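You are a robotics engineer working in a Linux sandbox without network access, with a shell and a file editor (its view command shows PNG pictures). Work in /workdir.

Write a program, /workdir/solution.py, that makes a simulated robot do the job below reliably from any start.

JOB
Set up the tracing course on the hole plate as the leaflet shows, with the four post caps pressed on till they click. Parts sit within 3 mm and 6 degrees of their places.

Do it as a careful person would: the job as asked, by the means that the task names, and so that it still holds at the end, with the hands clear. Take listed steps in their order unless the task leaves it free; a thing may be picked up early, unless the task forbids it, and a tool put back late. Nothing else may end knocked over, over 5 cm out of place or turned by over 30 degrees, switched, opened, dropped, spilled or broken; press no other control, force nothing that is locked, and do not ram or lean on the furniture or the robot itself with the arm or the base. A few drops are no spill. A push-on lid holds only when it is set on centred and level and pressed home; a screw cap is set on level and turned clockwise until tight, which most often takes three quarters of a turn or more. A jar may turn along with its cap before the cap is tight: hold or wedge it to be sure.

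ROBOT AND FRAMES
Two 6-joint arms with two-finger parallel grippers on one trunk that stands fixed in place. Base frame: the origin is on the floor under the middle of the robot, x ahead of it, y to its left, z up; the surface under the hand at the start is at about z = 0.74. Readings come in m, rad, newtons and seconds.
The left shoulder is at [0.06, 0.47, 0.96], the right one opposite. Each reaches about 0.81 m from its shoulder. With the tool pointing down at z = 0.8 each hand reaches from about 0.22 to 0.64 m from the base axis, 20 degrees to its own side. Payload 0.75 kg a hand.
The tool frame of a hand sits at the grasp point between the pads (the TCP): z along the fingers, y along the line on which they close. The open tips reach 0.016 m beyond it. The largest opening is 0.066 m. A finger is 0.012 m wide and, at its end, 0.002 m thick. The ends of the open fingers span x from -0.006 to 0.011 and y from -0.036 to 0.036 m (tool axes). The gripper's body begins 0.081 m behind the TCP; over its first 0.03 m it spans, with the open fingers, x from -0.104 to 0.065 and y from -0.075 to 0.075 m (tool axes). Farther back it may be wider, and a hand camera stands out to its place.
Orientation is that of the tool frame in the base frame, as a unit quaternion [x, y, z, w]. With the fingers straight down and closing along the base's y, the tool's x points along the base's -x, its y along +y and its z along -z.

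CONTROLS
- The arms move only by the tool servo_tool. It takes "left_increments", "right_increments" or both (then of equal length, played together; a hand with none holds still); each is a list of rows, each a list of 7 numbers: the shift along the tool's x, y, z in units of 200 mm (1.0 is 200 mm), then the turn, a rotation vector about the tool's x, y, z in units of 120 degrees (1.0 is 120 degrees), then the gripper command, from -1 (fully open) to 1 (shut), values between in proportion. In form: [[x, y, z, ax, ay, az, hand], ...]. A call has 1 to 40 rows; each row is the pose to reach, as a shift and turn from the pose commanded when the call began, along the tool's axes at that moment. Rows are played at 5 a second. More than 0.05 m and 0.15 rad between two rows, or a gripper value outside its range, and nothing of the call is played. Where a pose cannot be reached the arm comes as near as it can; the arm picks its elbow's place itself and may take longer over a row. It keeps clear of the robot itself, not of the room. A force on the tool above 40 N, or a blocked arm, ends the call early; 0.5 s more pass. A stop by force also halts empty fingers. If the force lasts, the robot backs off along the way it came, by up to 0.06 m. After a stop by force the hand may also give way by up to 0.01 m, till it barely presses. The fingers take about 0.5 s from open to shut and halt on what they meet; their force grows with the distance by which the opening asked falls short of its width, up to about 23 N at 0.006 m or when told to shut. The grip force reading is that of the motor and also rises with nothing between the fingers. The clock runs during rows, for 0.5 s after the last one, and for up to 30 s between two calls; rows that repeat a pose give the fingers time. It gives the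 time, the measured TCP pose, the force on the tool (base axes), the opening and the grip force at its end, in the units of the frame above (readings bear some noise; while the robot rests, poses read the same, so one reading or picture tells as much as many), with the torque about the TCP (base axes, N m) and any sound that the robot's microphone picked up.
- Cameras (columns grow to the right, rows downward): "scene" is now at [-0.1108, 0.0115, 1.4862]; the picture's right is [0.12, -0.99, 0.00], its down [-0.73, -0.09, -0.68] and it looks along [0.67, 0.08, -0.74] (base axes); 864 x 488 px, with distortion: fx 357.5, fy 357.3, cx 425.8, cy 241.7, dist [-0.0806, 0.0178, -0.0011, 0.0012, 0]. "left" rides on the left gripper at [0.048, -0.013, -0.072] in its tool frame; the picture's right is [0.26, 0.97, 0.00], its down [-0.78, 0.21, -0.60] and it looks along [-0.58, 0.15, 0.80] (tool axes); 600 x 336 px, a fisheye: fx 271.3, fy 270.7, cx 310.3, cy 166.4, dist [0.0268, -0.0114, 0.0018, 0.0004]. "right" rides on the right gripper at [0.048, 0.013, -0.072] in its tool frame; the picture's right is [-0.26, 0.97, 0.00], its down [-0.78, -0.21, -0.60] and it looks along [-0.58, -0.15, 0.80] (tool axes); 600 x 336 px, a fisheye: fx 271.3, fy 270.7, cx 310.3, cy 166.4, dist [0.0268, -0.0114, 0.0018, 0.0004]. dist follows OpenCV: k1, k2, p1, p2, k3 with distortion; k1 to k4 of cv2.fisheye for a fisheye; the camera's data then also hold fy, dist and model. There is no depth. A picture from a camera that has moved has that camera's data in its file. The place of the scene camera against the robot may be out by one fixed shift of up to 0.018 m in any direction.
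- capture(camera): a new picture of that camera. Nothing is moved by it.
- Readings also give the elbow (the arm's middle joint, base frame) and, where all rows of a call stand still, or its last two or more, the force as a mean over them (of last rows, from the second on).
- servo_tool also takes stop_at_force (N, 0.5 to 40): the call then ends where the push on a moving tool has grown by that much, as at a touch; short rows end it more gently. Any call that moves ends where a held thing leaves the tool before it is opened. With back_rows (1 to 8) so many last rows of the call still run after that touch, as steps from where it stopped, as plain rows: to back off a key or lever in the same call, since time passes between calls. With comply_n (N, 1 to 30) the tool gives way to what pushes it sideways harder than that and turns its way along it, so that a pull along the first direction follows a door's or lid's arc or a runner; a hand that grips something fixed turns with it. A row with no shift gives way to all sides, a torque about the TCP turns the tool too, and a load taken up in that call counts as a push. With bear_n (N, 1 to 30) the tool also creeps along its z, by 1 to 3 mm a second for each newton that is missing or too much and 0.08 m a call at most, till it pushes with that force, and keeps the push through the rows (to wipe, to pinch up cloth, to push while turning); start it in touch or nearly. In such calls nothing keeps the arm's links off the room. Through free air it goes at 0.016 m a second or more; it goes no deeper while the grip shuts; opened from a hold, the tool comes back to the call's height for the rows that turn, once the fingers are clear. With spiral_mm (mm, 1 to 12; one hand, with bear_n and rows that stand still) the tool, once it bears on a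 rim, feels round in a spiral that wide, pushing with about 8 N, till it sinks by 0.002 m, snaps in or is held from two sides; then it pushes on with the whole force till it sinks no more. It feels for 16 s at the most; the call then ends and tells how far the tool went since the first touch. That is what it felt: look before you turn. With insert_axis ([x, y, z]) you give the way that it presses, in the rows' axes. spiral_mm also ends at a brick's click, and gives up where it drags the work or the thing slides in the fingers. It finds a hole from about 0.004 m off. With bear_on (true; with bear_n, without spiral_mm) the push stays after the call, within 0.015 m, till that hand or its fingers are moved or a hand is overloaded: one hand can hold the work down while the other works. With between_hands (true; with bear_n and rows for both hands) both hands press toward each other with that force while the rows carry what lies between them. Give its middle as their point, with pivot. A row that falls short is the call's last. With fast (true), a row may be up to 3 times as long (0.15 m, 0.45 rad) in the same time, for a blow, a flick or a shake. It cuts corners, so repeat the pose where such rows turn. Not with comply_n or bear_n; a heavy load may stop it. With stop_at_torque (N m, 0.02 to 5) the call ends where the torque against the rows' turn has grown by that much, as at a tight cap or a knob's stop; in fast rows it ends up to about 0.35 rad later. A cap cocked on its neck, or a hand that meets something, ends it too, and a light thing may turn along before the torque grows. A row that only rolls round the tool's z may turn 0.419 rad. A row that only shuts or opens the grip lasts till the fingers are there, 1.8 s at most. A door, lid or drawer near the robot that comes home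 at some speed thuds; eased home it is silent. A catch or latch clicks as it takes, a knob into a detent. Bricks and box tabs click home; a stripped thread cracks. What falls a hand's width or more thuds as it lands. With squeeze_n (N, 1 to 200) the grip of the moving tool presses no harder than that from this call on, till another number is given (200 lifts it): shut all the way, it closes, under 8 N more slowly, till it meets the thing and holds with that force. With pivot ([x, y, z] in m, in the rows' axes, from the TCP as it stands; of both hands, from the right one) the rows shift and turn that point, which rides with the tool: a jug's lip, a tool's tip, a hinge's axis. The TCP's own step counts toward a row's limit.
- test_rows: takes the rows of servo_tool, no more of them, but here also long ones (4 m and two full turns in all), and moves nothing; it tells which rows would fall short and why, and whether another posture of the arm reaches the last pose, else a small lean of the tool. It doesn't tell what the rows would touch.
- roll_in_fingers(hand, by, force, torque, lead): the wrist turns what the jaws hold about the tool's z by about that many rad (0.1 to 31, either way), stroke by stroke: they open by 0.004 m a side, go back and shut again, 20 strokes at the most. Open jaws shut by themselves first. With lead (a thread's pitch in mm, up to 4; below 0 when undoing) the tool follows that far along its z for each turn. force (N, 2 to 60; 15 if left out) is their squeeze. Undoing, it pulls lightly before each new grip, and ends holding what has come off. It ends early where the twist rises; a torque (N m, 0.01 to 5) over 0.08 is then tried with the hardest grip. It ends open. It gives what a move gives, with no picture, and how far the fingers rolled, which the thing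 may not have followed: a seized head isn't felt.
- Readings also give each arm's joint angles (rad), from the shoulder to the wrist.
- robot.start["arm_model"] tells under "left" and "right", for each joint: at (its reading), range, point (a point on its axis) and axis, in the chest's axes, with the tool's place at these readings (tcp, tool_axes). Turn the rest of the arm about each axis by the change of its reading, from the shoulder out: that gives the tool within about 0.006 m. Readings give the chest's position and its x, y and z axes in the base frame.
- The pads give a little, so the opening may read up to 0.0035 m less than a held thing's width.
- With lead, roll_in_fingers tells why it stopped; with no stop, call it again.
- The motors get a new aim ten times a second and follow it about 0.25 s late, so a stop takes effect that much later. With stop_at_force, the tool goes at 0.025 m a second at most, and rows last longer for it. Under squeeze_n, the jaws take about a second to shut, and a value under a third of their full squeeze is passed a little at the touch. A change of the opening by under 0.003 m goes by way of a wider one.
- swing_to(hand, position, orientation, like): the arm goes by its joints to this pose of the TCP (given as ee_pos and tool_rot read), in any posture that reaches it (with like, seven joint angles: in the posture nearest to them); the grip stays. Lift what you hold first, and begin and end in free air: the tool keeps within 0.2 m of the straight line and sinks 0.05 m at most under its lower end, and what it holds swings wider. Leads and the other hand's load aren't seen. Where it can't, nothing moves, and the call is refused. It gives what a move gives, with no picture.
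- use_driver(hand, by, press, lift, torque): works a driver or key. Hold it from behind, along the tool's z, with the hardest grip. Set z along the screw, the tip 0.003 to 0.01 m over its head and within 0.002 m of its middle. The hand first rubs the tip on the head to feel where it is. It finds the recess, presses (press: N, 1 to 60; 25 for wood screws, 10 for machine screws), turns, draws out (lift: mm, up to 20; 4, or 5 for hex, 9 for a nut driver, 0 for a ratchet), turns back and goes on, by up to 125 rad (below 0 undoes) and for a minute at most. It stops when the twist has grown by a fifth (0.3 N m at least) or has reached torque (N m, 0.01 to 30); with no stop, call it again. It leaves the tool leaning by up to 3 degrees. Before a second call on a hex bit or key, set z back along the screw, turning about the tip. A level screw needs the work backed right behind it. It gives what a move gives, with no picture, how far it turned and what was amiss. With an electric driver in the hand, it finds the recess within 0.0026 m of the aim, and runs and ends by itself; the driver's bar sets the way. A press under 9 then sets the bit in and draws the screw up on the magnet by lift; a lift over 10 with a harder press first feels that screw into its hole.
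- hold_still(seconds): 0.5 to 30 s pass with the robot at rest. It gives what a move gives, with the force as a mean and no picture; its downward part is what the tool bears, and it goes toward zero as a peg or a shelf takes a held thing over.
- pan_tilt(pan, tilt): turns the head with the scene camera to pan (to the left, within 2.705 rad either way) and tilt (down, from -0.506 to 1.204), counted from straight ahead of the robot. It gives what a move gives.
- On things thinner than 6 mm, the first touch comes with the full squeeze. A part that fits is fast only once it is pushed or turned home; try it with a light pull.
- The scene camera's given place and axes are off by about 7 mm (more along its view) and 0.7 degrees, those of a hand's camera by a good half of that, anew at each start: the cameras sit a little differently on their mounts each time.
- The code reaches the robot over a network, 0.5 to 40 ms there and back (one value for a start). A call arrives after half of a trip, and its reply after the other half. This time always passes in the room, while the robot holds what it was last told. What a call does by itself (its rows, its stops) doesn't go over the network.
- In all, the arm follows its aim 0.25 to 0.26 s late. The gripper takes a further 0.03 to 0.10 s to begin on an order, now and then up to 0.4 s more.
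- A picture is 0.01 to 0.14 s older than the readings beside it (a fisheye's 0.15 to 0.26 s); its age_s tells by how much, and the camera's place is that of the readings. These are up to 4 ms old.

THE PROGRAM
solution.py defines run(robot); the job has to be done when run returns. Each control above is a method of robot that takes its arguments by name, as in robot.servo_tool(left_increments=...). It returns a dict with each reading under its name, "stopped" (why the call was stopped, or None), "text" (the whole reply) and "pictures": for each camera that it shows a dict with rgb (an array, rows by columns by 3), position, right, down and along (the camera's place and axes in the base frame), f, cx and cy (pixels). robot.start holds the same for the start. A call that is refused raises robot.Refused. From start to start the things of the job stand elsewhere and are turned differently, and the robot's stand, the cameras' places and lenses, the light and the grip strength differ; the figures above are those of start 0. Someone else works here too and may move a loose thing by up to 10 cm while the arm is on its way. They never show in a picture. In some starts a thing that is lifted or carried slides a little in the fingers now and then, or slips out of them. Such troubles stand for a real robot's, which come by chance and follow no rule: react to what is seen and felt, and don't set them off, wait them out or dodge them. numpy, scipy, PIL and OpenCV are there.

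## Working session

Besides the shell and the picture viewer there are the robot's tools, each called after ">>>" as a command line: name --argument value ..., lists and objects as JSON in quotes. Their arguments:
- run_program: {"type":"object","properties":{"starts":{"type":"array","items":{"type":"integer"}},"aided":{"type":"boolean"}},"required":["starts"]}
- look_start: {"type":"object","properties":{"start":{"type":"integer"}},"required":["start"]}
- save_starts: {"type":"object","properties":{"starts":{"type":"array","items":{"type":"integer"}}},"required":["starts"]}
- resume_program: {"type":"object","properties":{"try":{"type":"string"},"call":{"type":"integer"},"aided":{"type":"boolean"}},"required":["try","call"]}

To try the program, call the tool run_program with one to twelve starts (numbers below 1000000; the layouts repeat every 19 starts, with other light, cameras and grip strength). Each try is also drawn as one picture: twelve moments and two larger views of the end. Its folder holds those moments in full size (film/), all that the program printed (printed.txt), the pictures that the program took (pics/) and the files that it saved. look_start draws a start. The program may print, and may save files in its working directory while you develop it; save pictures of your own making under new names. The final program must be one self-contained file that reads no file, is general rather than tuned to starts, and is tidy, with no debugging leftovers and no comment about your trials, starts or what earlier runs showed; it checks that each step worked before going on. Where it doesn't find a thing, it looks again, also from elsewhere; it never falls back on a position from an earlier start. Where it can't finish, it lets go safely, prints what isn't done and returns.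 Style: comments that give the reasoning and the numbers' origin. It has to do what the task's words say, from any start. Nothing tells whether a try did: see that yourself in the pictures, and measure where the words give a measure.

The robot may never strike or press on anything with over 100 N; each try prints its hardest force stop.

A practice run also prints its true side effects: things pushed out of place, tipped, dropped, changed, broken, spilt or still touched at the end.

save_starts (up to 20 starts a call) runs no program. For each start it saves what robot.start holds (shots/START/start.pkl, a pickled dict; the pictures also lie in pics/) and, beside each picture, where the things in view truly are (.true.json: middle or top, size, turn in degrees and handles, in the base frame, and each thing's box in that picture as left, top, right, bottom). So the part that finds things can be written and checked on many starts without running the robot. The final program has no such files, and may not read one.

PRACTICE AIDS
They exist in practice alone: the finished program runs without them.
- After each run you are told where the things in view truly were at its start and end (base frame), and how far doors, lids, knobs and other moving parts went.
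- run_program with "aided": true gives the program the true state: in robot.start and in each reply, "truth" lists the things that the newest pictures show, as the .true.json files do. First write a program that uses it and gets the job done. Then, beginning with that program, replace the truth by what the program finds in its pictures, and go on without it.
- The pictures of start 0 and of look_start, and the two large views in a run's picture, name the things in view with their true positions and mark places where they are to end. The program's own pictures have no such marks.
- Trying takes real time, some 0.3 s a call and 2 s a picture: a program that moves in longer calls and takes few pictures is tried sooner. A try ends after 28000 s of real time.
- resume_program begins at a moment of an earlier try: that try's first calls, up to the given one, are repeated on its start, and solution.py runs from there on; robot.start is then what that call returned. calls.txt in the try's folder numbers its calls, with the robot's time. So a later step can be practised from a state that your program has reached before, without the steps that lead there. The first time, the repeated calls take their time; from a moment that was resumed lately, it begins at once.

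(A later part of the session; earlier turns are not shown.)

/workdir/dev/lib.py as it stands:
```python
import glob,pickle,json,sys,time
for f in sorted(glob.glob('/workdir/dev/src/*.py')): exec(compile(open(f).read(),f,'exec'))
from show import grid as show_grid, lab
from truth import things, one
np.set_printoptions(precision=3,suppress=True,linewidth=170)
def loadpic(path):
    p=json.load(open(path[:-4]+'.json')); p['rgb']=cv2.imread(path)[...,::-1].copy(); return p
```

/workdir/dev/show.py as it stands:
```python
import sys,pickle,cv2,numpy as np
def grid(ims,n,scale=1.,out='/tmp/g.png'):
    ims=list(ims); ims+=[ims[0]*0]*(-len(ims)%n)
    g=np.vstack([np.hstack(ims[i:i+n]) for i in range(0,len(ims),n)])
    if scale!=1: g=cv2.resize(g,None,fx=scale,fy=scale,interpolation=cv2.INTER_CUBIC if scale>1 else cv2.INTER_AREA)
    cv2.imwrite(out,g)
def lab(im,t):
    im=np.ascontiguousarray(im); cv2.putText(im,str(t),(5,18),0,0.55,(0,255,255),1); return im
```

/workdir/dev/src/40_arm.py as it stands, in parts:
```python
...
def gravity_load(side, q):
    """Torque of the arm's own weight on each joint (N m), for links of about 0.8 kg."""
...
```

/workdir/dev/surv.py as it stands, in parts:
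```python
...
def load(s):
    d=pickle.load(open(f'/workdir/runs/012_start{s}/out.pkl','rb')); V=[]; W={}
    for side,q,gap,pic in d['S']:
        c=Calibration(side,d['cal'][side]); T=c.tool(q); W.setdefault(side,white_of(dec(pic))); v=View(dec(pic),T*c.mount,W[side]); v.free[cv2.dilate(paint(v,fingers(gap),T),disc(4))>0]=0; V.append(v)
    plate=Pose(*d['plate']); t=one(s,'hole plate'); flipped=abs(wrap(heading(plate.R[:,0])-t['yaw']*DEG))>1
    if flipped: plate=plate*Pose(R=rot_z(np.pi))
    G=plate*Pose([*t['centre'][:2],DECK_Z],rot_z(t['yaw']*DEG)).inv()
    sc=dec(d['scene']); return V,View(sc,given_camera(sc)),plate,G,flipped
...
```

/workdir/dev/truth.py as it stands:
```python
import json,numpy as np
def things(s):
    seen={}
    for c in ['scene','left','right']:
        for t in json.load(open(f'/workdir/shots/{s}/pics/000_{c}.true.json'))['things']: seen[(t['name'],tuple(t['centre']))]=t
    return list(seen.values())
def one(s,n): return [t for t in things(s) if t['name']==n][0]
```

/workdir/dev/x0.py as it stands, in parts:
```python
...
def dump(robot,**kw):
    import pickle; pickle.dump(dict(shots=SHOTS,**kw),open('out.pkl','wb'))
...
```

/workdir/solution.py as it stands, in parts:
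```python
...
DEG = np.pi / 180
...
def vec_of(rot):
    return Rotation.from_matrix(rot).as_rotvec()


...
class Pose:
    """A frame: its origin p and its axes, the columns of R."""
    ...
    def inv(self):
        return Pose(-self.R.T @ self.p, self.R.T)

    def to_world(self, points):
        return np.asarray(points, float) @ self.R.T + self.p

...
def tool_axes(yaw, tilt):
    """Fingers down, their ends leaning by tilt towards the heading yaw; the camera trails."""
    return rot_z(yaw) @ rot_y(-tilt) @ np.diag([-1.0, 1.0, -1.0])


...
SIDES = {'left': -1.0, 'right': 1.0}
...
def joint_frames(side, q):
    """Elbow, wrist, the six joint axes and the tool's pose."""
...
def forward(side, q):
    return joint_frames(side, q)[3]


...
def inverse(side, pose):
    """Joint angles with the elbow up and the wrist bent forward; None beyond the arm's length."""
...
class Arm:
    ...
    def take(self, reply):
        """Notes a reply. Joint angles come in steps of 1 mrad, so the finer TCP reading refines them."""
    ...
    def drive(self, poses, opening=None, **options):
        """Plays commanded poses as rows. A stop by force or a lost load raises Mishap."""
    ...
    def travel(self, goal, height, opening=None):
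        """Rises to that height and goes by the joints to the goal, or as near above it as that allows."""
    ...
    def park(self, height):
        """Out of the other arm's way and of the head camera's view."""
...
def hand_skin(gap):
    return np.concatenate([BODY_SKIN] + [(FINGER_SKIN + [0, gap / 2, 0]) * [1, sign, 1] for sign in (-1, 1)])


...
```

```bash
cd /workdir/dev; python3 -c "
import pickle,numpy as np,itertools
np.set_printoptions(precision=2,suppress=True,linewidth=220)
out,body=pickle.load(open('/workdir/runs/015_start4/exp.pkl','rb'))
for (tag,b),g in itertools.groupby(out,key=lambda r:r[:2]):
    g=list(g); c=np.array([r[2] for r in g]); q=np.array([r[3] for r in g])
    if tag[0]!='s' or (b==37 and tag=='stair1'): continue
    print(tag,b); j=int(tag[5]); print(' c ',' '.join('%5.1f'%x for x in c[:32,j]))
    for k in (range(6) if tag=='stair2' else (1,2,4)): print(' e%d'%k,' '.join('%5.2f'%x for x in (q-c)[:32,k]))
"
```

```text
stair2 37
 c    0.3   0.6   0.9   1.2   1.5   1.8   2.1   2.4   2.7   3.0   3.3   3.6   3.3   3.0   2.7   2.4   2.1   1.8   1.5   1.2   0.9   0.6   0.3   0.0  -0.3  -0.6  -0.3   0.0   0.3   0.6   0.9   1.2
 e0 -0.11 -0.11 -0.10 -0.10 -0.09 -0.09 -0.09 -0.09 -0.10 -0.09 -0.08 -0.09 -0.10 -0.09 -0.09 -0.09 -0.08 -0.09 -0.09 -0.09 -0.07 -0.08 -0.07 -0.08 -0.08 -0.11 -0.11 -0.09 -0.08 -0.10 -0.10 -0.05
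 e1  2.21  2.14  2.03  2.01  1.98  1.96  1.96  1.95  1.84  1.82  1.82  1.82  1.79  1.76  1.74  1.76  1.77  1.75  1.77  1.75  1.75  1.75  1.74  1.71  1.71  1.71  1.69  1.68  1.65  1.63  1.62  1.62
 e2 -2.21 -1.68 -1.58 -1.89 -1.77 -1.67 -1.97 -1.77 -1.08 -1.28 -1.60 -1.58 -1.40 -1.68 -1.38 -1.95 -1.95 -1.67 -1.67 -1.37 -1.46 -1.28 -2.09 -1.49 -1.25 -1.75 -1.51 -1.45 -1.67 -1.68 -1.18 -2.58
 e3  0.08  0.07  0.10  0.12  0.12  0.21  0.11  0.07  0.13 -0.01 -0.00  0.00  0.01  0.02  0.03  0.12  0.10  0.12  0.11  0.11  0.04  0.01  0.09  0.15  0.02  0.11  0.12  0.13  0.14 -0.01  0.01  0.00
 e4  1.68  0.88  1.21  0.88  0.70  0.60  1.40  0.70  0.50  0.59  0.81  0.83  1.24  1.38  1.26  1.58  1.00  1.40  1.37  1.26  0.81  1.21  1.65  0.70  0.98  1.39  0.68  0.71  0.80  0.81  0.70  1.66
 e5 -0.19 -0.20 -0.19 -0.19 -0.17 -0.20 -0.21 -0.22 -0.17 -0.20 -0.20 -0.19 -0.20 -0.18 -0.18 -0.21 -0.21 -0.21 -0.18 -0.18 -0.18 -0.19 -0.19 -0.20 -0.20 -0.21 -0.19 -0.20 -0.20 -0.20 -0.18 -0.17
stair1 90
 c    0.3   0.6   0.9   1.2   1.5   1.8   2.1   2.4   2.7   3.0   3.3   3.6   3.3   3.0   2.7   2.4   2.1   1.8   1.5   1.2   0.9   0.6   0.3   0.0  -0.3  -0.6  -0.3   0.0   0.3   0.6   0.9   1.2
 e1  1.01  0.70  0.36  0.06 -0.21 -0.39 -0.32 -0.06 -0.33 -0.53 -0.28 -0.35  0.11  0.41  0.71  1.00  1.28  1.56  1.58  1.57  1.51  1.49  1.55  1.43  1.51  1.68  1.36  1.01  0.70  0.41  0.10 -0.15
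 e2 -0.94 -0.93 -0.88 -0.84 -0.46 -0.34 -0.22 -0.21 -0.18  0.08  0.10  0.10  0.09 -0.02 -0.03 -0.44 -0.44 -0.45 -0.44 -0.47 -0.47 -0.44 -0.55 -0.52 -0.52 -0.57 -0.58 -0.54 -0.51 -0.54 -0.53 -0.55
 e4  0.69  0.59  0.45  0.70  0.17  0.19 -0.23  0.27 -0.04 -0.34  0.07 -0.19  0.19  0.47  0.37  0.77  0.20  0.30  0.36  0.45  0.25  0.36  0.50  0.59  0.60  0.69  0.48  0.37 -0.01  0.19  0.19  0.32
stair2 90
 c    0.3   0.6   0.9   1.2   1.5   1.8   2.1   2.4   2.7   3.0   3.3   3.6   3.3   3.0   2.7   2.4   2.1   1.8   1.5   1.2   0.9   0.6   0.3   0.0  -0.3  -0.6  -0.3   0.0   0.3   0.6   0.9   1.2
 e0 -0.04 -0.04 -0.07 -0.07 -0.06 -0.07 -0.07 -0.06 -0.08 -0.07 -0.08 -0.07 -0.08 -0.08 -0.05 -0.07 -0.07 -0.07 -0.08 -0.07 -0.08 -0.08 -0.07 -0.06 -0.07 -0.05 -0.06 -0.05 -0.07 -0.06 -0.09 -0.09
 e1  1.18  1.06  1.05  1.05  1.05  1.04  1.05  0.99  0.98  0.98  1.01  0.97  0.98  0.97  0.95  0.93  0.97  0.94  0.88  0.90  0.89  0.89  0.88  0.87  0.87  0.87  0.87  0.86  0.87  0.86  0.85  0.84
 e2 -0.51 -0.41 -0.65 -0.96 -1.05 -1.21 -1.03 -1.13 -1.01 -1.15 -1.31 -0.95 -0.66 -0.37 -0.24 -0.04 -0.21  0.05 -0.05 -0.25 -0.13 -0.02 -0.12  0.07  0.09 -0.23 -0.56 -0.85 -0.83 -1.02 -0.73 -0.97
 e3 -0.07 -0.07  0.04  0.05  0.04  0.01  0.03  0.03  0.04 -0.17  0.23 -0.05  0.03  0.03  0.02  0.02  0.03  0.02  0.13  0.12 -0.14 -0.13 -0.15 -0.15 -0.12 -0.11 -0.12 -0.12 -0.06 -0.07 -0.07 -0.07
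 e4  0.36  0.08  0.59  0.38  0.34  0.38  0.28  0.33  0.20  0.29  0.29  0.30  0.56  0.56  0.27  0.36  0.30  0.31  0.34  0.54  0.46  0.28  0.56  0.35  0.35  0.58  0.57  0.34  0.32  0.38  0.29  0.29
 e5 -0.16 -0.16 -0.15 -0.15 -0.18 -0.17 -0.16 -0.16 -0.16 -0.16 -0.23 -0.21 -0.22 -0.22 -0.22 -0.22 -0.23 -0.20 -0.22 -0.23 -0.15 -0.16 -0.16 -0.16 -0.14 -0.14 -0.15 -0.15 -0.15 -0.15 -0.15 -0.14
```

```bash
cd /workdir/dev; python3 -c "
import pickle,re,itertools,collections
out,body=pickle.load(open('/workdir/runs/015_start0/exp.pkl','rb'))
for k,g in itertools.groupby(body,key=lambda r:r[:3]):
    s=''
    for r in g:
        m=re.search(r'\(row (\d+): ([^;]*)',r[4])
        s+='  %.2f %-6s'%(0.31-0.01*int(m.group(1)),m.group(2).split()[-1][:6]) if m else '  --  '+r[4][:7]
    print('%.2f %4.1f %4.1f'%k,s)
"
cat > exp_j.py <<'EOF'

import pickle
def run(robot):
    out=[]
    arms={s:Arm(robot,s) for s in SIDES}
    arms['left'].park(0.87); a=arms['right']; a.park(0.87)
    for base in ([40,50,40,-7,78,26],):
        q0=np.array(base)*DEG
        a.travel(forward('right',q0),0.87)
        c=inverse('right',a.commanded)
        for tag,reps,opt in (('one',1,{}),('three',3,{}),('slow',1,dict(stop_at_force=35)),('zero',0,{}),('tiny',1,{})):
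            for k in range(16):
                if reps: c=c+np.eye(6)[5]*(0.01 if tag=='tiny' else 2)*DEG*(-1)**k
                a.drive([forward('right',c)]*max(reps,1),**opt)
                out.append((tag,base[2],c/DEG,a.q/DEG))
    rng=np.random.default_rng(0); rec=[]
    for side in SIDES:
      a=arms[side]; arms['left' if side=='right' else 'right'].park(0.87)
      for base in ([40,52,38,-7,78,26],[35,48,48,10,72,0],[30,42,62,-20,65,50],[40,30,85,0,55,-30],[30,15,115,0,45,0]):
        q0=np.array(base)*DEG
        a.travel(forward(side,q0),0.87)
        c0=inverse(side,a.commanded)
        for k in range(24):
            last=inverse(side,a.commanded); c=c0+rng.uniform(-1,1,6)*[1,2.5,2.5,1,1,1]*DEG; n=int(rng.choice([1,3]))
            before=a.q
            a.drive([forward(side,last+(c-last)*(i+1)/n) for i in range(n)])
            rec.append((side,base[2],n,last,before,c,a.q))
    pickle.dump((out,rec),open('exp.pkl','wb'))
EOF
cat src/00*.py src/10*.py src/20*.py src/30*.py src/40*.py src/45*.py src/5*.py src/60*.py exp_j.py > ../solution.py
```

```text
0.85  0.0  0.0   0.20 body    0.20 body    0.20 body    0.20 body    0.30 should
0.85  0.9  0.0   0.30 postur  0.30 postur  0.30 postur  0.29 postur  0.30 should
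0.85  0.9 -0.9   0.24 should  0.18 body    0.19 body    0.19 body    0.30 should
0.85 -0.5  0.0   0.27 body    0.26 body    0.26 body    0.26 body    0.30 should
0.85  0.3  1.5   0.26 body    0.28 body    0.29 body    0.29 body    0.30 should
0.85  0.3 -1.5   0.22 should  0.20 body    0.20 body    0.20 body    0.30 should
0.95  0.0  0.0   0.23 body    0.24 body    0.24 body    0.24 body    0.30 should
0.95  0.9  0.0   0.30 postur  0.30 postur  0.30 postur  0.20 body    0.30 should
0.95  0.9 -0.9   0.13 body    0.13 body    0.13 body    0.14 body    0.30 should
0.95 -0.5  0.0   0.28 body    0.28 body    0.27 body    0.26 body    0.26 body  
0.95  0.3  1.5   0.26 body    0.26 body    0.26 body    0.26 body    0.30 should
0.95  0.3 -1.5   0.20 body    0.19 body    0.19 body    0.20 body    0.30 should
1.05  0.0  0.0   0.20 body    0.21 body    0.21 body    0.21 body    0.21 body  
1.05  0.9  0.0   --  every r  --  every r  --  every r  --  every r  --  every r
1.05  0.9 -0.9   --  every r  --  every r  --  every r  --  every r  --  every r
1.05 -0.5  0.0   0.20 body    --  every r  --  every r  --  every r  --  every r
1.05  0.3  1.5   --  every r  --  every r  --  every r  --  every r  --  every r
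1.05  0.3 -1.5   --  every r  --  every r  --  every r  --  every r  --  every r
```

>>> run_program --starts '[0,4]'

```text
start 0: the program crashed; ended at 116 s after 122 calls; force stops 0; side effects: none; picture: runs/016_start0/film.png
truly, at the start (base frame, m): hole plate middle [0.464, 0.018, 0.753], turned 0.0 degrees; start cone middle [0.308, -0.071, 0.769], turned 83.0 degrees; gauge ball middle [0.63, -0.031, 0.773], turned -4.0 degrees; teach point middle [0.399, -0.437, 0.775], turned -128.0 degrees; finish cone middle [0.561, -0.129, 0.769], turned 91.0 degrees; course post middle [0.554, -0.207, 0.784], turned -93.0 degrees; course post middle [0.552, -0.257, 0.784], turned -93.0 degrees; course post middle [0.549, -0.307, 0.784], turned -93.0 degrees; course post middle [0.546, -0.357, 0.784], turned -93.0 degrees; wave contour middle [0.601, 0.249, 0.801], turned -97.0 degrees; zigzag contour middle [0.492, 0.262, 0.803], turned -97.0 degrees; arch contour middle [0.547, 0.256, 0.806], turned -97.0 degrees; spacer ring middle [0.429, 0.305, 0.766], turned -97.0 degrees; spacer ring middle [0.42, 0.236, 0.766], turned -97.0 degrees; post cap middle [0.395, -0.198, 0.771], turned -93.0 degrees; post cap middle [0.392, -0.248, 0.771], turned -93.0 degrees
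truly, at the end (base frame, m): hole plate middle [0.464, 0.018, 0.753], turned 0.0 degrees; start cone middle [0.308, -0.071, 0.769], turned 83.0 degrees; gauge ball middle [0.63, -0.031, 0.773], turned -4.0 degrees; teach point middle [0.399, -0.437, 0.775], turned -128.0 degrees; finish cone middle [0.561, -0.129, 0.769], turned 91.0 degrees; course post middle [0.554, -0.207, 0.784], turned -93.0 degrees; course post middle [0.552, -0.257, 0.784], turned -93.0 degrees; course post middle [0.549, -0.307, 0.784], turned -93.0 degrees; course post middle [0.546, -0.357, 0.784], turned -93.0 degrees; wave contour middle [0.601, 0.249, 0.801], turned -97.0 degrees; zigzag contour middle [0.492, 0.262, 0.803], turned -97.0 degrees; arch contour middle [0.547, 0.256, 0.806], turned -97.0 degrees; spacer ring middle [0.429, 0.305, 0.766], turned -97.0 degrees; spacer ring middle [0.42, 0.236, 0.766], turned -97.0 degrees; post cap middle [0.395, -0.198, 0.771], turned -93.0 degrees; post cap middle [0.392, -0.248, 0.771], turned -93.0 degrees
Traceback (most recent call last):
  File "solution.py", line 1074, in run
    a.drive([forward(side,last+(c-last)*(i+1)/n) for i in range(n)])
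    ~~~~~~~^^^^^^^^^^^^^^^^^^^^^^^^^^^^^^^^^^^^^^^^^^^^^^^^^^^^^^^^^
  File "solution.py", line 544, in drive
    self.take(self.robot.servo_tool(**{self.side + '_increments': rows}, **options))
              ~~~~~~~~~~~~~~~~~~~~~^^^^^^^^^^^^^^^^^^^^^^^^^^^^^^^^^^^^^^^^^^^^^^^^
Refused: row 1 steps farther than a row can; nothing moved

start 4: the program crashed; ended at 117 s after 122 calls; force stops 0; side effects: none; picture: runs/016_start4/film.png
truly, at the start (base frame, m): hole plate middle [0.464, -0.009, 0.753], turned -10.0 degrees; start cone middle [0.289, -0.144, 0.769], turned -146.0 degrees; gauge ball middle [0.509, -0.501, 0.773], turned 47.0 degrees; teach point middle [0.436, -0.484, 0.775], turned -153.0 degrees; finish cone middle [0.268, -0.367, 0.75], turned -87.0 degrees; course post middle [0.539, -0.197, 0.784], turned -90.0 degrees; course post middle [0.539, -0.247, 0.784], turned -90.0 degrees; course post middle [0.54, -0.297, 0.784], turned -90.0 degrees; course post middle [0.54, -0.347, 0.784], turned -90.0 degrees; wave contour middle [0.497, 0.231, 0.801], turned -111.0 degrees; zigzag contour middle [0.394, 0.269, 0.803], turned -111.0 degrees; arch contour middle [0.445, 0.25, 0.806], turned -111.0 degrees; spacer ring middle [0.343, 0.326, 0.766], turned -111.0 degrees; spacer ring middle [0.318, 0.261, 0.766], turned -111.0 degrees; post cap middle [0.379, -0.198, 0.771], turned -90.0 degrees; post cap middle [0.379, -0.248, 0.771], turned -90.0 degrees
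truly, at the end (base frame, m): hole plate middle [0.464, -0.009, 0.753], turned -10.0 degrees; start cone middle [0.289, -0.144, 0.769], turned -146.0 degrees; gauge ball middle [0.509, -0.501, 0.773], turned 47.0 degrees; teach point middle [0.436, -0.484, 0.775], turned -153.0 degrees; finish cone middle [0.268, -0.367, 0.75], turned -87.0 degrees; course post middle [0.539, -0.197, 0.784], turned -90.0 degrees; course post middle [0.539, -0.247, 0.784], turned -90.0 degrees; course post middle [0.54, -0.297, 0.784], turned -90.0 degrees; course post middle [0.54, -0.347, 0.784], turned -90.0 degrees; wave contour middle [0.497, 0.231, 0.801], turned -111.0 degrees; zigzag contour middle [0.394, 0.269, 0.803], turned -111.0 degrees; arch contour middle [0.445, 0.25, 0.806], turned -111.0 degrees; spacer ring middle [0.343, 0.326, 0.766], turned -111.0 degrees; spacer ring middle [0.318, 0.261, 0.766], turned -111.0 degrees; post cap middle [0.379, -0.198, 0.771], turned -90.0 degrees; post cap middle [0.379, -0.248, 0.771], turned -90.0 degrees
Traceback (most recent call last):
  File "solution.py", line 1074, in run
    a.drive([forward(side,last+(c-last)*(i+1)/n) for i in range(n)])
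    ~~~~~~~^^^^^^^^^^^^^^^^^^^^^^^^^^^^^^^^^^^^^^^^^^^^^^^^^^^^^^^^^
  File "solution.py", line 544, in drive
    self.take(self.robot.servo_tool(**{self.side + '_increments': rows}, **options))
              ~~~~~~~~~~~~~~~~~~~~~^^^^^^^^^^^^^^^^^^^^^^^^^^^^^^^^^^^^^^^^^^^^^^^^
Refused: row 1 steps farther than a row can; nothing moved
```

```bash
cd /workdir/dev; python3 - <<'EOF'
s=open('exp_j.py').read()
s=s.replace("n=int(rng.choice([1,3]))","n=int(rng.choice([2,5]))")
s=s.replace("    pickle.dump((out,rec),open('exp.pkl','wb'))","""    pickle.dump((out,rec),open('exp.pkl','wb'))
    a.park(0.87); a.travel(Pose([0.42,-0.15,0.9],tool_axes(0.6,0.1)),0.87); body=[]
    while len(body)<450:
        q=np.array([rng.uniform(25,85),rng.uniform(5,69),rng.uniform(32,130),rng.uniform(-75,75),rng.uniform(20,110),rng.uniform(-160,160)])*DEG
        e,w,_,T=joint_frames('right',q)
        if not(0.745<T.p[2]<0.92 and T.R[2,2]<-0.6 and w[0]<0.31 and T.p[0]>0.24): continue
        q1=inverse('right',a.commanded); path=[forward('right',q1+(q-q1)*k/6) for k in range(1,7)]
        rows=[[*map(float,s.p/0.2),*map(float,vec_of(s.R)/(120*DEG)),-0.0] for s in [a.commanded.inv()*P for P in path]]
        try: t=robot.test_rows(right_increments=rows)['text']
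        except robot.Refused as e: t='REF '+str(e)
        body.append((q,t))
    pickle.dump((out,rec,body),open('exp.pkl','wb'))""")
open('exp_j.py','w').write(s)
EOF
cat src/00*.py src/10*.py src/20*.py src/30*.py src/40*.py src/45*.py src/5*.py src/60*.py exp_j.py > ../solution.py
```

```text
(no output)
```

>>> run_program --starts '[0,4]'

```text
start 0: the program ran to its end; ended at 415 s after 793 calls; force stops 0; side effects: none; picture: runs/017_start0/film.png
truly, at the start (base frame, m): hole plate middle [0.464, 0.018, 0.753], turned 0.0 degrees; start cone middle [0.308, -0.071, 0.769], turned 83.0 degrees; gauge ball middle [0.63, -0.031, 0.773], turned -4.0 degrees; teach point middle [0.399, -0.437, 0.775], turned -128.0 degrees; finish cone middle [0.561, -0.129, 0.769], turned 91.0 degrees; course post middle [0.554, -0.207, 0.784], turned -93.0 degrees; course post middle [0.552, -0.257, 0.784], turned -93.0 degrees; course post middle [0.549, -0.307, 0.784], turned -93.0 degrees; course post middle [0.546, -0.357, 0.784], turned -93.0 degrees; wave contour middle [0.601, 0.249, 0.801], turned -97.0 degrees; zigzag contour middle [0.492, 0.262, 0.803], turned -97.0 degrees; arch contour middle [0.547, 0.256, 0.806], turned -97.0 degrees; spacer ring middle [0.429, 0.305, 0.766], turned -97.0 degrees; spacer ring middle [0.42, 0.236, 0.766], turned -97.0 degrees; post cap middle [0.395, -0.198, 0.771], turned -93.0 degrees; post cap middle [0.392, -0.248, 0.771], turned -93.0 degrees
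truly, at the end (base frame, m): hole plate middle [0.464, 0.018, 0.753], turned 0.0 degrees; start cone middle [0.308, -0.071, 0.769], turned 83.0 degrees; gauge ball middle [0.63, -0.031, 0.773], turned -4.0 degrees; teach point middle [0.399, -0.437, 0.775], turned -128.0 degrees; finish cone middle [0.561, -0.129, 0.769], turned 91.0 degrees; course post middle [0.554, -0.207, 0.784], turned -93.0 degrees; course post middle [0.552, -0.257, 0.784], turned -93.0 degrees; course post middle [0.549, -0.307, 0.784], turned -93.0 degrees; course post middle [0.546, -0.357, 0.784], turned -93.0 degrees; wave contour middle [0.601, 0.249, 0.801], turned -97.0 degrees; zigzag contour middle [0.492, 0.262, 0.803], turned -97.0 degrees; arch contour middle [0.547, 0.256, 0.806], turned -97.0 degrees; spacer ring middle [0.429, 0.305, 0.766], turned -97.0 degrees; spacer ring middle [0.42, 0.236, 0.766], turned -97.0 degrees; post cap middle [0.395, -0.198, 0.771], turned -93.0 degrees; post cap middle [0.392, -0.248, 0.771], turned -93.0 degrees

start 4: the program ran to its end; ended at 424 s after 793 calls; force stops 0; side effects: none; picture: runs/017_start4/film.png
truly, at the start (base frame, m): hole plate middle [0.464, -0.009, 0.753], turned -10.0 degrees; start cone middle [0.289, -0.144, 0.769], turned -146.0 degrees; gauge ball middle [0.509, -0.501, 0.773], turned 47.0 degrees; teach point middle [0.436, -0.484, 0.775], turned -153.0 degrees; finish cone middle [0.268, -0.367, 0.75], turned -87.0 degrees; course post middle [0.539, -0.197, 0.784], turned -90.0 degrees; course post middle [0.539, -0.247, 0.784], turned -90.0 degrees; course post middle [0.54, -0.297, 0.784], turned -90.0 degrees; course post middle [0.54, -0.347, 0.784], turned -90.0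 degrees; wave contour middle [0.497, 0.231, 0.801], turned -111.0 degrees; zigzag contour middle [0.394, 0.269, 0.803], turned -111.0 degrees; arch contour middle [0.445, 0.25, 0.806], turned -111.0 degrees; spacer ring middle [0.343, 0.326, 0.766], turned -111.0 degrees; spacer ring middle [0.318, 0.261, 0.766], turned -111.0 degrees; post cap middle [0.379, -0.198, 0.771], turned -90.0 degrees; post cap middle [0.379, -0.248, 0.771], turned -90.0 degrees
truly, at the end (base frame, m): hole plate middle [0.464, -0.009, 0.753], turned -10.0 degrees; start cone middle [0.289, -0.144, 0.769], turned -146.0 degrees; gauge ball middle [0.509, -0.501, 0.773], turned 47.0 degrees; teach point middle [0.436, -0.484, 0.775], turned -153.0 degrees; finish cone middle [0.268, -0.367, 0.75], turned -87.0 degrees; course post middle [0.539, -0.197, 0.784], turned -90.0 degrees; course post middle [0.539, -0.247, 0.784], turned -90.0 degrees; course post middle [0.54, -0.297, 0.784], turned -90.0 degrees; course post middle [0.54, -0.347, 0.784], turned -90.0 degrees; wave contour middle [0.497, 0.231, 0.801], turned -111.0 degrees; zigzag contour middle [0.394, 0.269, 0.803], turned -111.0 degrees; arch contour middle [0.445, 0.25, 0.806], turned -111.0 degrees; spacer ring middle [0.343, 0.326, 0.766], turned -111.0 degrees; spacer ring middle [0.318, 0.261, 0.766], turned -111.0 degrees; post cap middle [0.379, -0.198, 0.771], turned -90.0 degrees; post cap middle [0.379, -0.248, 0.771], turned -90.0 degrees
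```

```bash
cd /workdir/dev; cat > t_j.py <<'EOF'
from lib import *
import itertools
np.set_printoptions(precision=2,suppress=True,linewidth=220)
for st in (0,4):
    out,rec,body=pickle.load(open(f'/workdir/runs/017_start{st}/exp.pkl','rb'))
    for (tag,b),g in itertools.groupby(out,key=lambda r:r[:2]):
        g=list(g); e=np.array([r[3]-r[2] for r in g]); print(tag,'sd',e.std(0),'e2',e[:10,2])
    for (side,b),g in itertools.groupby(rec,key=lambda r:r[:2]):
        g=list(g); e=np.array([r[6]-r[5] for r in g])/DEG; mv=np.array([r[6]-r[4] for r in g])/DEG; dc=np.array([r[5]-r[3] for r in g])/DEG
        ld=gravity_load(side,g[0][6]); s='%5s %3d ld %.1f %.1f '%(side,b,ld[1],ld[2])
        for j in (0,1,2,4):
            th=[0.3,0.6,0.6,0,0.3][j]; up=(mv[:,j]>th)&(dc[:,j]>0); dn=(mv[:,j]<-th)&(dc[:,j]<0)
            u,d=e[up,j],e[dn,j]; s+='| j%d sag %5.2f fr %5.2f sd %.2f '%(j,(u.mean()+d.mean())/2,(d.mean()-u.mean())/2,np.r_[u-u.mean(),d-d.mean()].std())
        print(s)
EOF
python3 t_j.py
```

```text
one sd [0.01 0.08 0.29 0.1  0.25 0.45] e2 [1.41 0.79 0.81 1.42 1.31 1.31 1.   0.76 0.8  1.02]
three sd [0.02 0.03 0.29 0.09 0.32 0.46] e2 [0.14 0.23 0.21 0.6  0.99 1.1  1.11 0.57 0.53 0.45]
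slow sd [0.01 0.08 0.33 0.1  0.35 0.43] e2 [ 0.63  0.64  0.58  0.52  0.57  0.54 -0.08  0.01  0.02  0.51]
zero sd [0.01 0.03 0.08 0.03 0.02 0.  ] e2 [ 0.04  0.   -0.01 -0.01 -0.08 -0.09 -0.09 -0.09 -0.1  -0.18]
tiny sd [0.   0.01 0.15 0.01 0.1  0.04] e2 [-0.22 -0.26 -0.22  0.16  0.2   0.16  0.16  0.14  0.12  0.14]
 left  38 ld 9.7 3.9 | j0 sag -0.03 fr  0.31 sd 0.10 | j1 sag  1.36 fr  0.69 sd 0.27 | j2 sag  0.78 fr  0.07 sd 0.46 | j4 sag  0.02 fr  0.06 sd 0.33 
 left  48 ld 9.3 3.9 | j0 sag  0.00 fr  0.31 sd 0.05 | j1 sag  1.31 fr  0.84 sd 0.28 | j2 sag  0.75 fr  0.25 sd 0.51 | j4 sag -0.10 fr -0.02 sd 0.28 
 left  62 ld 8.9 3.8 | j0 sag -0.05 fr  0.30 sd 0.04 | j1 sag  1.23 fr  0.89 sd 0.16 | j2 sag  0.66 fr  0.35 sd 0.46 | j4 sag  0.06 fr  0.01 sd 0.33 
 left  85 ld 7.7 3.6 | j0 sag -0.03 fr  0.34 sd 0.06 | j1 sag  1.04 fr  0.81 sd 0.08 | j2 sag  0.70 fr  0.44 sd 0.18 | j4 sag -0.06 fr  0.09 sd 0.13 
 left 115 ld 5.4 3.2 | j0 sag -0.12 fr  0.31 sd 0.19 | j1 sag  0.91 fr  0.55 sd 0.11 | j2 sag  0.47 fr  0.43 sd 0.18 | j4 sag -0.04 fr  0.04 sd 0.20 
right  38 ld 9.6 3.9 | j0 sag -0.03 fr  0.27 sd 0.08 | j1 sag  1.26 fr  0.83 sd 0.32 | j2 sag  0.85 fr  0.09 sd 0.78 | j4 sag -0.17 fr  0.04 sd 0.33 
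right  48 ld 9.4 3.9 | j0 sag -0.02 fr  0.31 sd 0.13 | j1 sag  1.56 fr  0.87 sd 0.24 | j2 sag  0.53 fr  0.31 sd 0.58 | j4 sag  0.01 fr -0.07 sd 0.13 
right  62 ld 9.0 3.8 | j0 sag -0.02 fr  0.24 sd 0.08 | j1 sag  1.49 fr  0.90 sd 0.26 | j2 sag  0.58 fr  0.56 sd 0.42 | j4 sag  0.07 fr  0.04 sd 0.25 
right  85 ld 7.6 3.7 | j0 sag -0.01 fr  0.32 sd 0.09 | j1 sag  1.16 fr  0.75 sd 0.14 | j2 sag  0.54 fr  0.32 sd 0.20 | j4 sag  0.09 fr  0.00 sd 0.25 
right 115 ld 5.5 3.2 | j0 sag -0.07 fr  0.28 sd 0.10 | j1 sag  0.85 fr  0.56 sd 0.11 | j2 sag  0.47 fr  0.47 sd 0.25 | j4 sag  0.06 fr  0.12 sd 0.19 
one sd [0.02 0.02 0.39 0.09 0.27 0.48] e2 [-0.09 -0.09 -0.11  0.04  0.71  0.55  0.56  0.74  0.94  0.91]
three sd [0.01 0.01 0.36 0.08 0.35 0.44] e2 [1.52 1.51 1.49 1.49 0.58 0.71 0.62 0.58 0.59 0.83]
slow sd [0.01 0.03 0.27 0.12 0.22 0.45] e2 [0.72 0.71 0.31 0.38 0.43 0.68 0.82 1.05 1.04 0.93]
zero sd [0.01 0.02 0.05 0.01 0.02 0.01] e2 [0.52 0.56 0.56 0.56 0.6  0.61 0.61 0.61 0.62 0.62]
tiny sd [0.01 0.01 0.07 0.01 0.08 0.01] e2 [0.7  0.7  0.7  0.7  0.7  0.71 0.71 0.71 0.72 0.72]
 left  38 ld 9.7 3.9 | j0 sag -0.09 fr  0.16 sd 0.07 | j1 sag  1.43 fr  0.91 sd 0.39 | j2 sag  0.63 fr  0.11 sd 0.68 | j4 sag  0.17 fr -0.10 sd 0.35 
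 left  48 ld 9.3 3.9 | j0 sag  0.03 fr  0.23 sd 0.10 | j1 sag  1.41 fr  1.09 sd 0.23 | j2 sag  0.69 fr  0.30 sd 0.50 | j4 sag  0.06 fr  0.06 sd 0.26 
 left  62 ld 8.9 3.8 | j0 sag -0.10 fr  0.20 sd 0.07 | j1 sag  1.35 fr  0.83 sd 0.24 | j2 sag  0.65 fr  0.30 sd 0.32 | j4 sag  0.07 fr -0.06 sd 0.24 
 left  85 ld 7.7 3.6 | j0 sag -0.01 fr  0.16 sd 0.10 | j1 sag  1.18 fr  0.72 sd 0.17 | j2 sag  0.49 fr  0.43 sd 0.29 | j4 sag  0.03 fr -0.09 sd 0.23 
 left 115 ld 5.4 3.2 | j0 sag -0.05 fr  0.19 sd 0.09 | j1 sag  0.89 fr  0.60 sd 0.14 | j2 sag  0.48 fr  0.46 sd 0.19 | j4 sag  0.04 fr  0.02 sd 0.22 
right  38 ld 9.7 3.9 | j0 sag -0.06 fr  0.26 sd 0.09 | j1 sag  1.28 fr  0.98 sd 0.58 | j2 sag  0.77 fr  0.31 sd 0.90 | j4 sag  0.05 fr  0.11 sd 0.47 
right  48 ld 9.4 3.9 | j0 sag -0.04 fr  0.23 sd 0.07 | j1 sag  1.38 fr  0.85 sd 0.16 | j2 sag  0.68 fr  0.46 sd 0.45 | j4 sag  0.04 fr  0.07 sd 0.24 
right  62 ld 9.0 3.8 | j0 sag -0.11 fr  0.25 sd 0.11 | j1 sag  1.29 fr  0.77 sd 0.26 | j2 sag  0.62 fr  0.40 sd 0.37 | j4 sag  0.09 fr  0.14 sd 0.27 
right  85 ld 7.6 3.7 | j0 sag -0.06 fr  0.25 sd 0.10 | j1 sag  1.18 fr  0.66 sd 0.11 | j2 sag  0.51 fr  0.42 sd 0.21 | j4 sag  0.08 fr -0.02 sd 0.14 
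right 115 ld 5.5 3.2 | j0 sag -0.07 fr  0.22 sd 0.08 | j1 sag  0.82 fr  0.57 sd 0.14 | j2 sag  0.55 fr  0.45 sd 0.17 | j4 sag  0.01 fr  0.10 sd 0.21 
```

```bash
cd /workdir/dev; cat > exp_k.py <<'EOF'

import pickle
def run(robot):
    out=[]
    arms={s:Arm(robot,s) for s in SIDES}
    arms['left'].park(0.87); a=arms['right']; a.park(0.87)
    q0=np.array([40,50,38,-7,78,26])*DEG
    a.travel(forward('right',q0),0.87)
    c=inverse('right',a.commanded)
    for j,sizes in ((0,(0.003,0.01,0.03,0.1,0.3,1)),(5,(0.03,0.1,0.3,1,5))):
        for size in sizes:
            for k in range(20):
                c=c+np.eye(6)[j]*size*DEG*(-1)**k
                a.drive([forward('right',c)]*1)
                out.append(((j,size),c/DEG,a.q/DEG))
    for tag,kw in (('bear',dict(comply_n=30)),('fast',dict(fast=True))):
        for k in range(20):
            c=c+np.eye(6)[0]*0.3*DEG*(-1)**k
            a.drive([forward('right',c)],**kw); out.append(((tag,0.3),c/DEG,a.q/DEG))
    for k in range(20):
        c=c+np.eye(6)[0]*0.3*DEG*(-1)**k; pose=forward('right',c)
        a.take(robot.swing_to(hand='right',position=pose.p.tolist(),like=np.insert(c,2,0).tolist(),orientation=Rotation.from_matrix(pose.R).as_quat().tolist())); a.commanded=pose
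        out.append((('swing',a.reply['t']//1000),c/DEG,a.q/DEG))
    print(a.reply['text'])
    pickle.dump(out,open('exp.pkl','wb'))
EOF
cat src/00*.py src/10*.py src/20*.py src/30*.py src/40*.py src/45*.py src/5*.py src/60*.py exp_k.py > ../solution.py
cat > t_body.py <<'EOF'
from lib import *
import re,collections
out,rec,body=pickle.load(open(f'/workdir/runs/017_start0/exp.pkl','rb'))
rows=[]
for q,t in body:
    m=re.search(r'row ([\d, ]+) \(row (\d+): ([^;]*)',t); why='ok' if not m else m.group(3)[-22:]
    e,w,_,T=joint_frames('right',q); h=T.to_world(hand_skin(0.033))
    rows.append((why,q[0]/DEG,w[0],w[2],h[:,0].min(),h[h[:,0].argmin(),2],e[0]))
print(collections.Counter(r[0] for r in rows))
bad=np.array([r[1:] for r in rows if 'body' in r[0]]); ok=np.array([r[1:] for r in rows if r[0]=='ok'])
np.set_printoptions(precision=3,suppress=True,linewidth=200)
print(bad[np.argsort(-bad[:,1])][:14]); print(bad[np.argsort(-bad[:,3])][:8])
for wx in (0.2,0.22,0.24,0.26):
  for hx in (0.15,0.17,0.19,0.21): print(wx,hx,((bad[:,1]>wx)&(bad[:,3]>hx)).sum(),((ok[:,1]>wx)&(ok[:,3]>hx)).sum(),len(ok),end=' | ')
  print()
EOF
python3 t_body.py
```

```text
Counter({'ok': 362, '(1 is at the shoulder)': 56, " meet the robot's body": 32})
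[[56.94   0.286  0.942  0.169  0.903  0.18 ]
 [57.81   0.273  0.899  0.159  0.844  0.187]
 [64.376  0.267  0.907  0.152  0.838  0.174]
 [65.996  0.246  0.927  0.166  0.808  0.16 ]
 [60.135  0.237  0.937  0.163  0.816  0.159]
 [60.046  0.228  0.922  0.172  0.926  0.161]
 [69.618  0.226  0.942  0.152  0.821  0.147]
 [59.672  0.224  0.934  0.168  0.935  0.155]
 [67.18   0.223  0.956  0.164  0.846  0.144]
 [74.199  0.216  0.945  0.169  0.828  0.139]
 [61.577  0.21   0.947  0.162  0.849  0.143]
 [73.102  0.208  0.932  0.151  0.935  0.137]
 [68.851  0.186  0.943  0.13   0.929  0.129]
 [70.617  0.185  0.893  0.128  0.887  0.138]]
[[60.046  0.228  0.922  0.172  0.926  0.161]
 [56.94   0.286  0.942  0.169  0.903  0.18 ]
 [74.199  0.216  0.945  0.169  0.828  0.139]
 [59.672  0.224  0.934  0.168  0.935  0.155]
 [65.996  0.246  0.927  0.166  0.808  0.16 ]
 [67.18   0.223  0.956  0.164  0.846  0.144]
 [60.135  0.237  0.937  0.163  0.816  0.159]
 [61.577  0.21   0.947  0.162  0.849  0.143]]
0.2 0.15 12 298 362 | 0.2 0.17 1 266 362 | 0.2 0.19 0 211 362 | 0.2 0.21 0 130 362 | 
0.22 0.15 9 280 362 | 0.22 0.17 1 264 362 | 0.22 0.19 0 211 362 | 0.22 0.21 0 130 362 | 
0.24 0.15 4 243 362 | 0.24 0.17 0 235 362 | 0.24 0.19 0 204 362 | 0.24 0.21 0 130 362 | 
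0.26 0.15 3 194 362 | 0.26 0.17 0 188 362 | 0.26 0.19 0 163 362 | 0.26 0.21 0 127 362 | 
```

>>> run_program --starts '[0]'

```text
start 0: the program ran to its end; ended at 212 s after 283 calls; force stops 0; side effects: none; picture: runs/018_start0/film.png
truly, at the start (base frame, m): hole plate middle [0.464, 0.018, 0.753], turned 0.0 degrees; start cone middle [0.308, -0.071, 0.769], turned 83.0 degrees; gauge ball middle [0.63, -0.031, 0.773], turned -4.0 degrees; teach point middle [0.399, -0.437, 0.775], turned -128.0 degrees; finish cone middle [0.561, -0.129, 0.769], turned 91.0 degrees; course post middle [0.554, -0.207, 0.784], turned -93.0 degrees; course post middle [0.552, -0.257, 0.784], turned -93.0 degrees; course post middle [0.549, -0.307, 0.784], turned -93.0 degrees; course post middle [0.546, -0.357, 0.784], turned -93.0 degrees; wave contour middle [0.601, 0.249, 0.801], turned -97.0 degrees; zigzag contour middle [0.492, 0.262, 0.803], turned -97.0 degrees; arch contour middle [0.547, 0.256, 0.806], turned -97.0 degrees; spacer ring middle [0.429, 0.305, 0.766], turned -97.0 degrees; spacer ring middle [0.42, 0.236, 0.766], turned -97.0 degrees; post cap middle [0.395, -0.198, 0.771], turned -93.0 degrees; post cap middle [0.392, -0.248, 0.771], turned -93.0 degrees
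truly, at the end (base frame, m): hole plate middle [0.464, 0.018, 0.753], turned 0.0 degrees; start cone middle [0.308, -0.071, 0.769], turned 83.0 degrees; gauge ball middle [0.63, -0.031, 0.773], turned -4.0 degrees; teach point middle [0.399, -0.437, 0.775], turned -128.0 degrees; finish cone middle [0.561, -0.129, 0.769], turned 91.0 degrees; course post middle [0.554, -0.207, 0.784], turned -93.0 degrees; course post middle [0.552, -0.257, 0.784], turned -93.0 degrees; course post middle [0.549, -0.307, 0.784], turned -93.0 degrees; course post middle [0.546, -0.357, 0.784], turned -93.0 degrees; wave contour middle [0.601, 0.249, 0.801], turned -97.0 degrees; zigzag contour middle [0.492, 0.262, 0.803], turned -97.0 degrees; arch contour middle [0.547, 0.256, 0.806], turned -97.0 degrees; spacer ring middle [0.429, 0.305, 0.766], turned -97.0 degrees; spacer ring middle [0.42, 0.236, 0.766], turned -97.0 degrees; post cap middle [0.395, -0.198, 0.771], turned -93.0 degrees; post cap middle [0.392, -0.248, 0.771], turned -93.0 degrees
t: 211.9
left_ee_pos: [0.3273, 0.4812, 1.0275]
left_tool_rot: [0.001, 1.0, 0.003, -0.001]
left_contact_force: [0.4, 0.4, 1.3]
left_moment: [0.01, 0.01, -0.04]
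left_opening: 0.0661
left_gripper_force: 0.1
left_joint angles: [-0.038, -0.293, 0.0, 1.99, -0.005, 1.449, -0.04]
left_elbow: [0.0285, 0.4681, 1.2628]
right_ee_pos: [0.5473, -0.0877, 0.9231]
right_tool_rot: [-0.126, 0.982, 0.019, 0.138]
right_contact_force: [0.0, 0.1, 0.7]
right_moment: [-0.05, 0.07, -0.04]
right_opening: 0.0662
right_gripper_force: 0.1
right_joint angles: [0.703, 0.881, 0.0, 0.653, -0.12, 1.356, 0.459]
right_elbow: [0.2646, -0.2975, 1.1054]
chest position: [-0.0, -0.0, 0.9599]
chest axes: [[1.0, 0.0, 0.0], [0.0, 1.0, 0.0], [0.0, 0.0, 1.0]]
head pan, tilt: [0.119, 0.829]
```

```bash
cd /workdir/dev; python3 -c "
import pickle,numpy as np,itertools
np.set_printoptions(precision=2,suppress=True,linewidth=220)
out=pickle.load(open('/workdir/runs/018_start0/exp.pkl','rb'))
for tag,g in itertools.groupby(out,key=lambda r:r[0]):
    e=np.array([r[2]-r[1] for r in g]); print(tag,'sd diff',np.diff(e,axis=0).std(0)/1.41,'e4',e[:10,4])
"
```

```text
(0, 0.003) sd diff [0.   0.01 0.02 0.01 0.01 0.01] e4 [-0.03 -0.04 -0.05 -0.05 -0.13 -0.13 -0.11 -0.11 -0.12 -0.12]
(0, 0.01) sd diff [0.01 0.02 0.08 0.   0.08 0.  ] e4 [-0.08 -0.08 -0.09 -0.09  0.28  0.28  0.28  0.28  0.    0.01]
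(0, 0.03) sd diff [0.02 0.02 0.14 0.01 0.09 0.02] e4 [0.1  0.26 0.29 0.28 0.16 0.16 0.28 0.28 0.18 0.15]
(0, 0.1) sd diff [0.07 0.02 0.08 0.01 0.09 0.01] e4 [-0.1   0.01  0.18  0.18  0.37  0.36  0.45  0.44  0.16  0.05]
(0, 0.3) sd diff [0.21 0.03 0.21 0.01 0.16 0.03] e4 [ 0.27  0.29  0.29 -0.1  -0.01  0.02  0.31  0.67  0.69  0.56]
(0, 1) sd diff [0.39 0.03 0.31 0.08 0.29 0.03] e4 [-0.    0.31 -0.11 -0.4  -0.16 -0.11 -0.24 -0.24 -0.23 -1.03]
(5, 0.03) sd diff [0.01 0.01 0.06 0.01 0.04 0.02] e4 [ 0.05  0.05  0.05 -0.13 -0.13 -0.1  -0.1  -0.1  -0.1  -0.1 ]
(5, 0.1) sd diff [0.01 0.01 0.05 0.01 0.07 0.07] e4 [0.07 0.04 0.07 0.08 0.1  0.1  0.09 0.1  0.08 0.19]
(5, 0.3) sd diff [0.   0.02 0.05 0.01 0.07 0.21] e4 [0.19 0.19 0.19 0.09 0.09 0.39 0.39 0.38 0.42 0.41]
(5, 1) sd diff [0.01 0.02 0.23 0.07 0.27 0.61] e4 [ 0.07  0.16  0.29  0.4   0.46  0.41  0.31  0.05 -0.14  0.16]
(5, 5) sd diff [0.01 0.03 0.26 0.08 0.3  0.63] e4 [-0.13  0.18 -0.04  0.78 -0.24 -0.16 -0.36  0.28 -0.21 -0.11]
('bear', 0.3) sd diff [0.21 0.01 0.05 0.01 0.04 0.  ] e4 [0.28 0.06 0.06 0.08 0.08 0.08 0.07 0.07 0.   0.  ]
('fast', 0.3) sd diff [0.21 0.02 0.08 0.01 0.09 0.  ] e4 [-0.13 -0.33 -0.4  -0.35 -0.35 -0.23 -0.22 -0.23 -0.23 -0.34]
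('swing', 0.0) sd diff [0.21 0.02 0.05 0.   0.04 0.  ] e4 [-0.01  0.04  0.18  0.18  0.19  0.21  0.19  0.21  0.18  0.18]
```

```bash
cd /workdir/dev; cat > exp_k.py <<'EOF'

import pickle
def run(robot):
    out=[]
    arms={s:Arm(robot,s) for s in SIDES}
    arms['left'].park(0.87); a=arms['right']; a.park(0.87)
    q0=np.array([40,50,38,-7,78,26])*DEG
    a.travel(forward('right',q0),0.87)
    c=inverse('right',a.commanded)
    for j,size in ((5,5),(0,1),(1,1.5),(4,0.3)):
      for tag,kw in (('plain',{}),('fast',dict(fast=True)),('comply',dict(comply_n=30)),('force',dict(stop_at_force=39)),('swing',None)):
        for k in range(14):
            c=c+np.eye(6)[j]*size*DEG*(-1)**k; pose=forward('right',c); t=a.reply['t']
            if kw is None: a.take(robot.swing_to(hand='right',position=pose.p.tolist(),like=np.insert(c,2,0).tolist(),orientation=Rotation.from_matrix(pose.R).as_quat().tolist())); a.commanded=pose
            else: a.drive([pose],**kw)
            out.append(((j,size,tag),c/DEG,a.q/DEG,a.reply['t']-t))
    pickle.dump(out,open('exp.pkl','wb'))
EOF
cat src/00*.py src/10*.py src/20*.py src/30*.py src/40*.py src/45*.py src/5*.py src/60*.py exp_k.py > ../solution.py
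```

```text
(no output)
```

>>> run_program --starts '[0]'

```text
start 0: the program ran to its end; ended at 224 s after 283 calls; force stops 0; side effects: none; picture: runs/019_start0/film.png
truly, at the start (base frame, m): hole plate middle [0.464, 0.018, 0.753], turned 0.0 degrees; start cone middle [0.308, -0.071, 0.769], turned 83.0 degrees; gauge ball middle [0.63, -0.031, 0.773], turned -4.0 degrees; teach point middle [0.399, -0.437, 0.775], turned -128.0 degrees; finish cone middle [0.561, -0.129, 0.769], turned 91.0 degrees; course post middle [0.554, -0.207, 0.784], turned -93.0 degrees; course post middle [0.552, -0.257, 0.784], turned -93.0 degrees; course post middle [0.549, -0.307, 0.784], turned -93.0 degrees; course post middle [0.546, -0.357, 0.784], turned -93.0 degrees; wave contour middle [0.601, 0.249, 0.801], turned -97.0 degrees; zigzag contour middle [0.492, 0.262, 0.803], turned -97.0 degrees; arch contour middle [0.547, 0.256, 0.806], turned -97.0 degrees; spacer ring middle [0.429, 0.305, 0.766], turned -97.0 degrees; spacer ring middle [0.42, 0.236, 0.766], turned -97.0 degrees; post cap middle [0.395, -0.198, 0.771], turned -93.0 degrees; post cap middle [0.392, -0.248, 0.771], turned -93.0 degrees
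truly, at the end (base frame, m): hole plate middle [0.464, 0.018, 0.753], turned 0.0 degrees; start cone middle [0.308, -0.071, 0.769], turned 83.0 degrees; gauge ball middle [0.63, -0.031, 0.773], turned -4.0 degrees; teach point middle [0.399, -0.437, 0.775], turned -128.0 degrees; finish cone middle [0.561, -0.129, 0.769], turned 91.0 degrees; course post middle [0.554, -0.207, 0.784], turned -93.0 degrees; course post middle [0.552, -0.257, 0.784], turned -93.0 degrees; course post middle [0.549, -0.307, 0.784], turned -93.0 degrees; course post middle [0.546, -0.357, 0.784], turned -93.0 degrees; wave contour middle [0.601, 0.249, 0.801], turned -97.0 degrees; zigzag contour middle [0.492, 0.262, 0.803], turned -97.0 degrees; arch contour middle [0.547, 0.256, 0.806], turned -97.0 degrees; spacer ring middle [0.429, 0.305, 0.766], turned -97.0 degrees; spacer ring middle [0.42, 0.236, 0.766], turned -97.0 degrees; post cap middle [0.395, -0.198, 0.771], turned -93.0 degrees; post cap middle [0.392, -0.248, 0.771], turned -93.0 degrees
```

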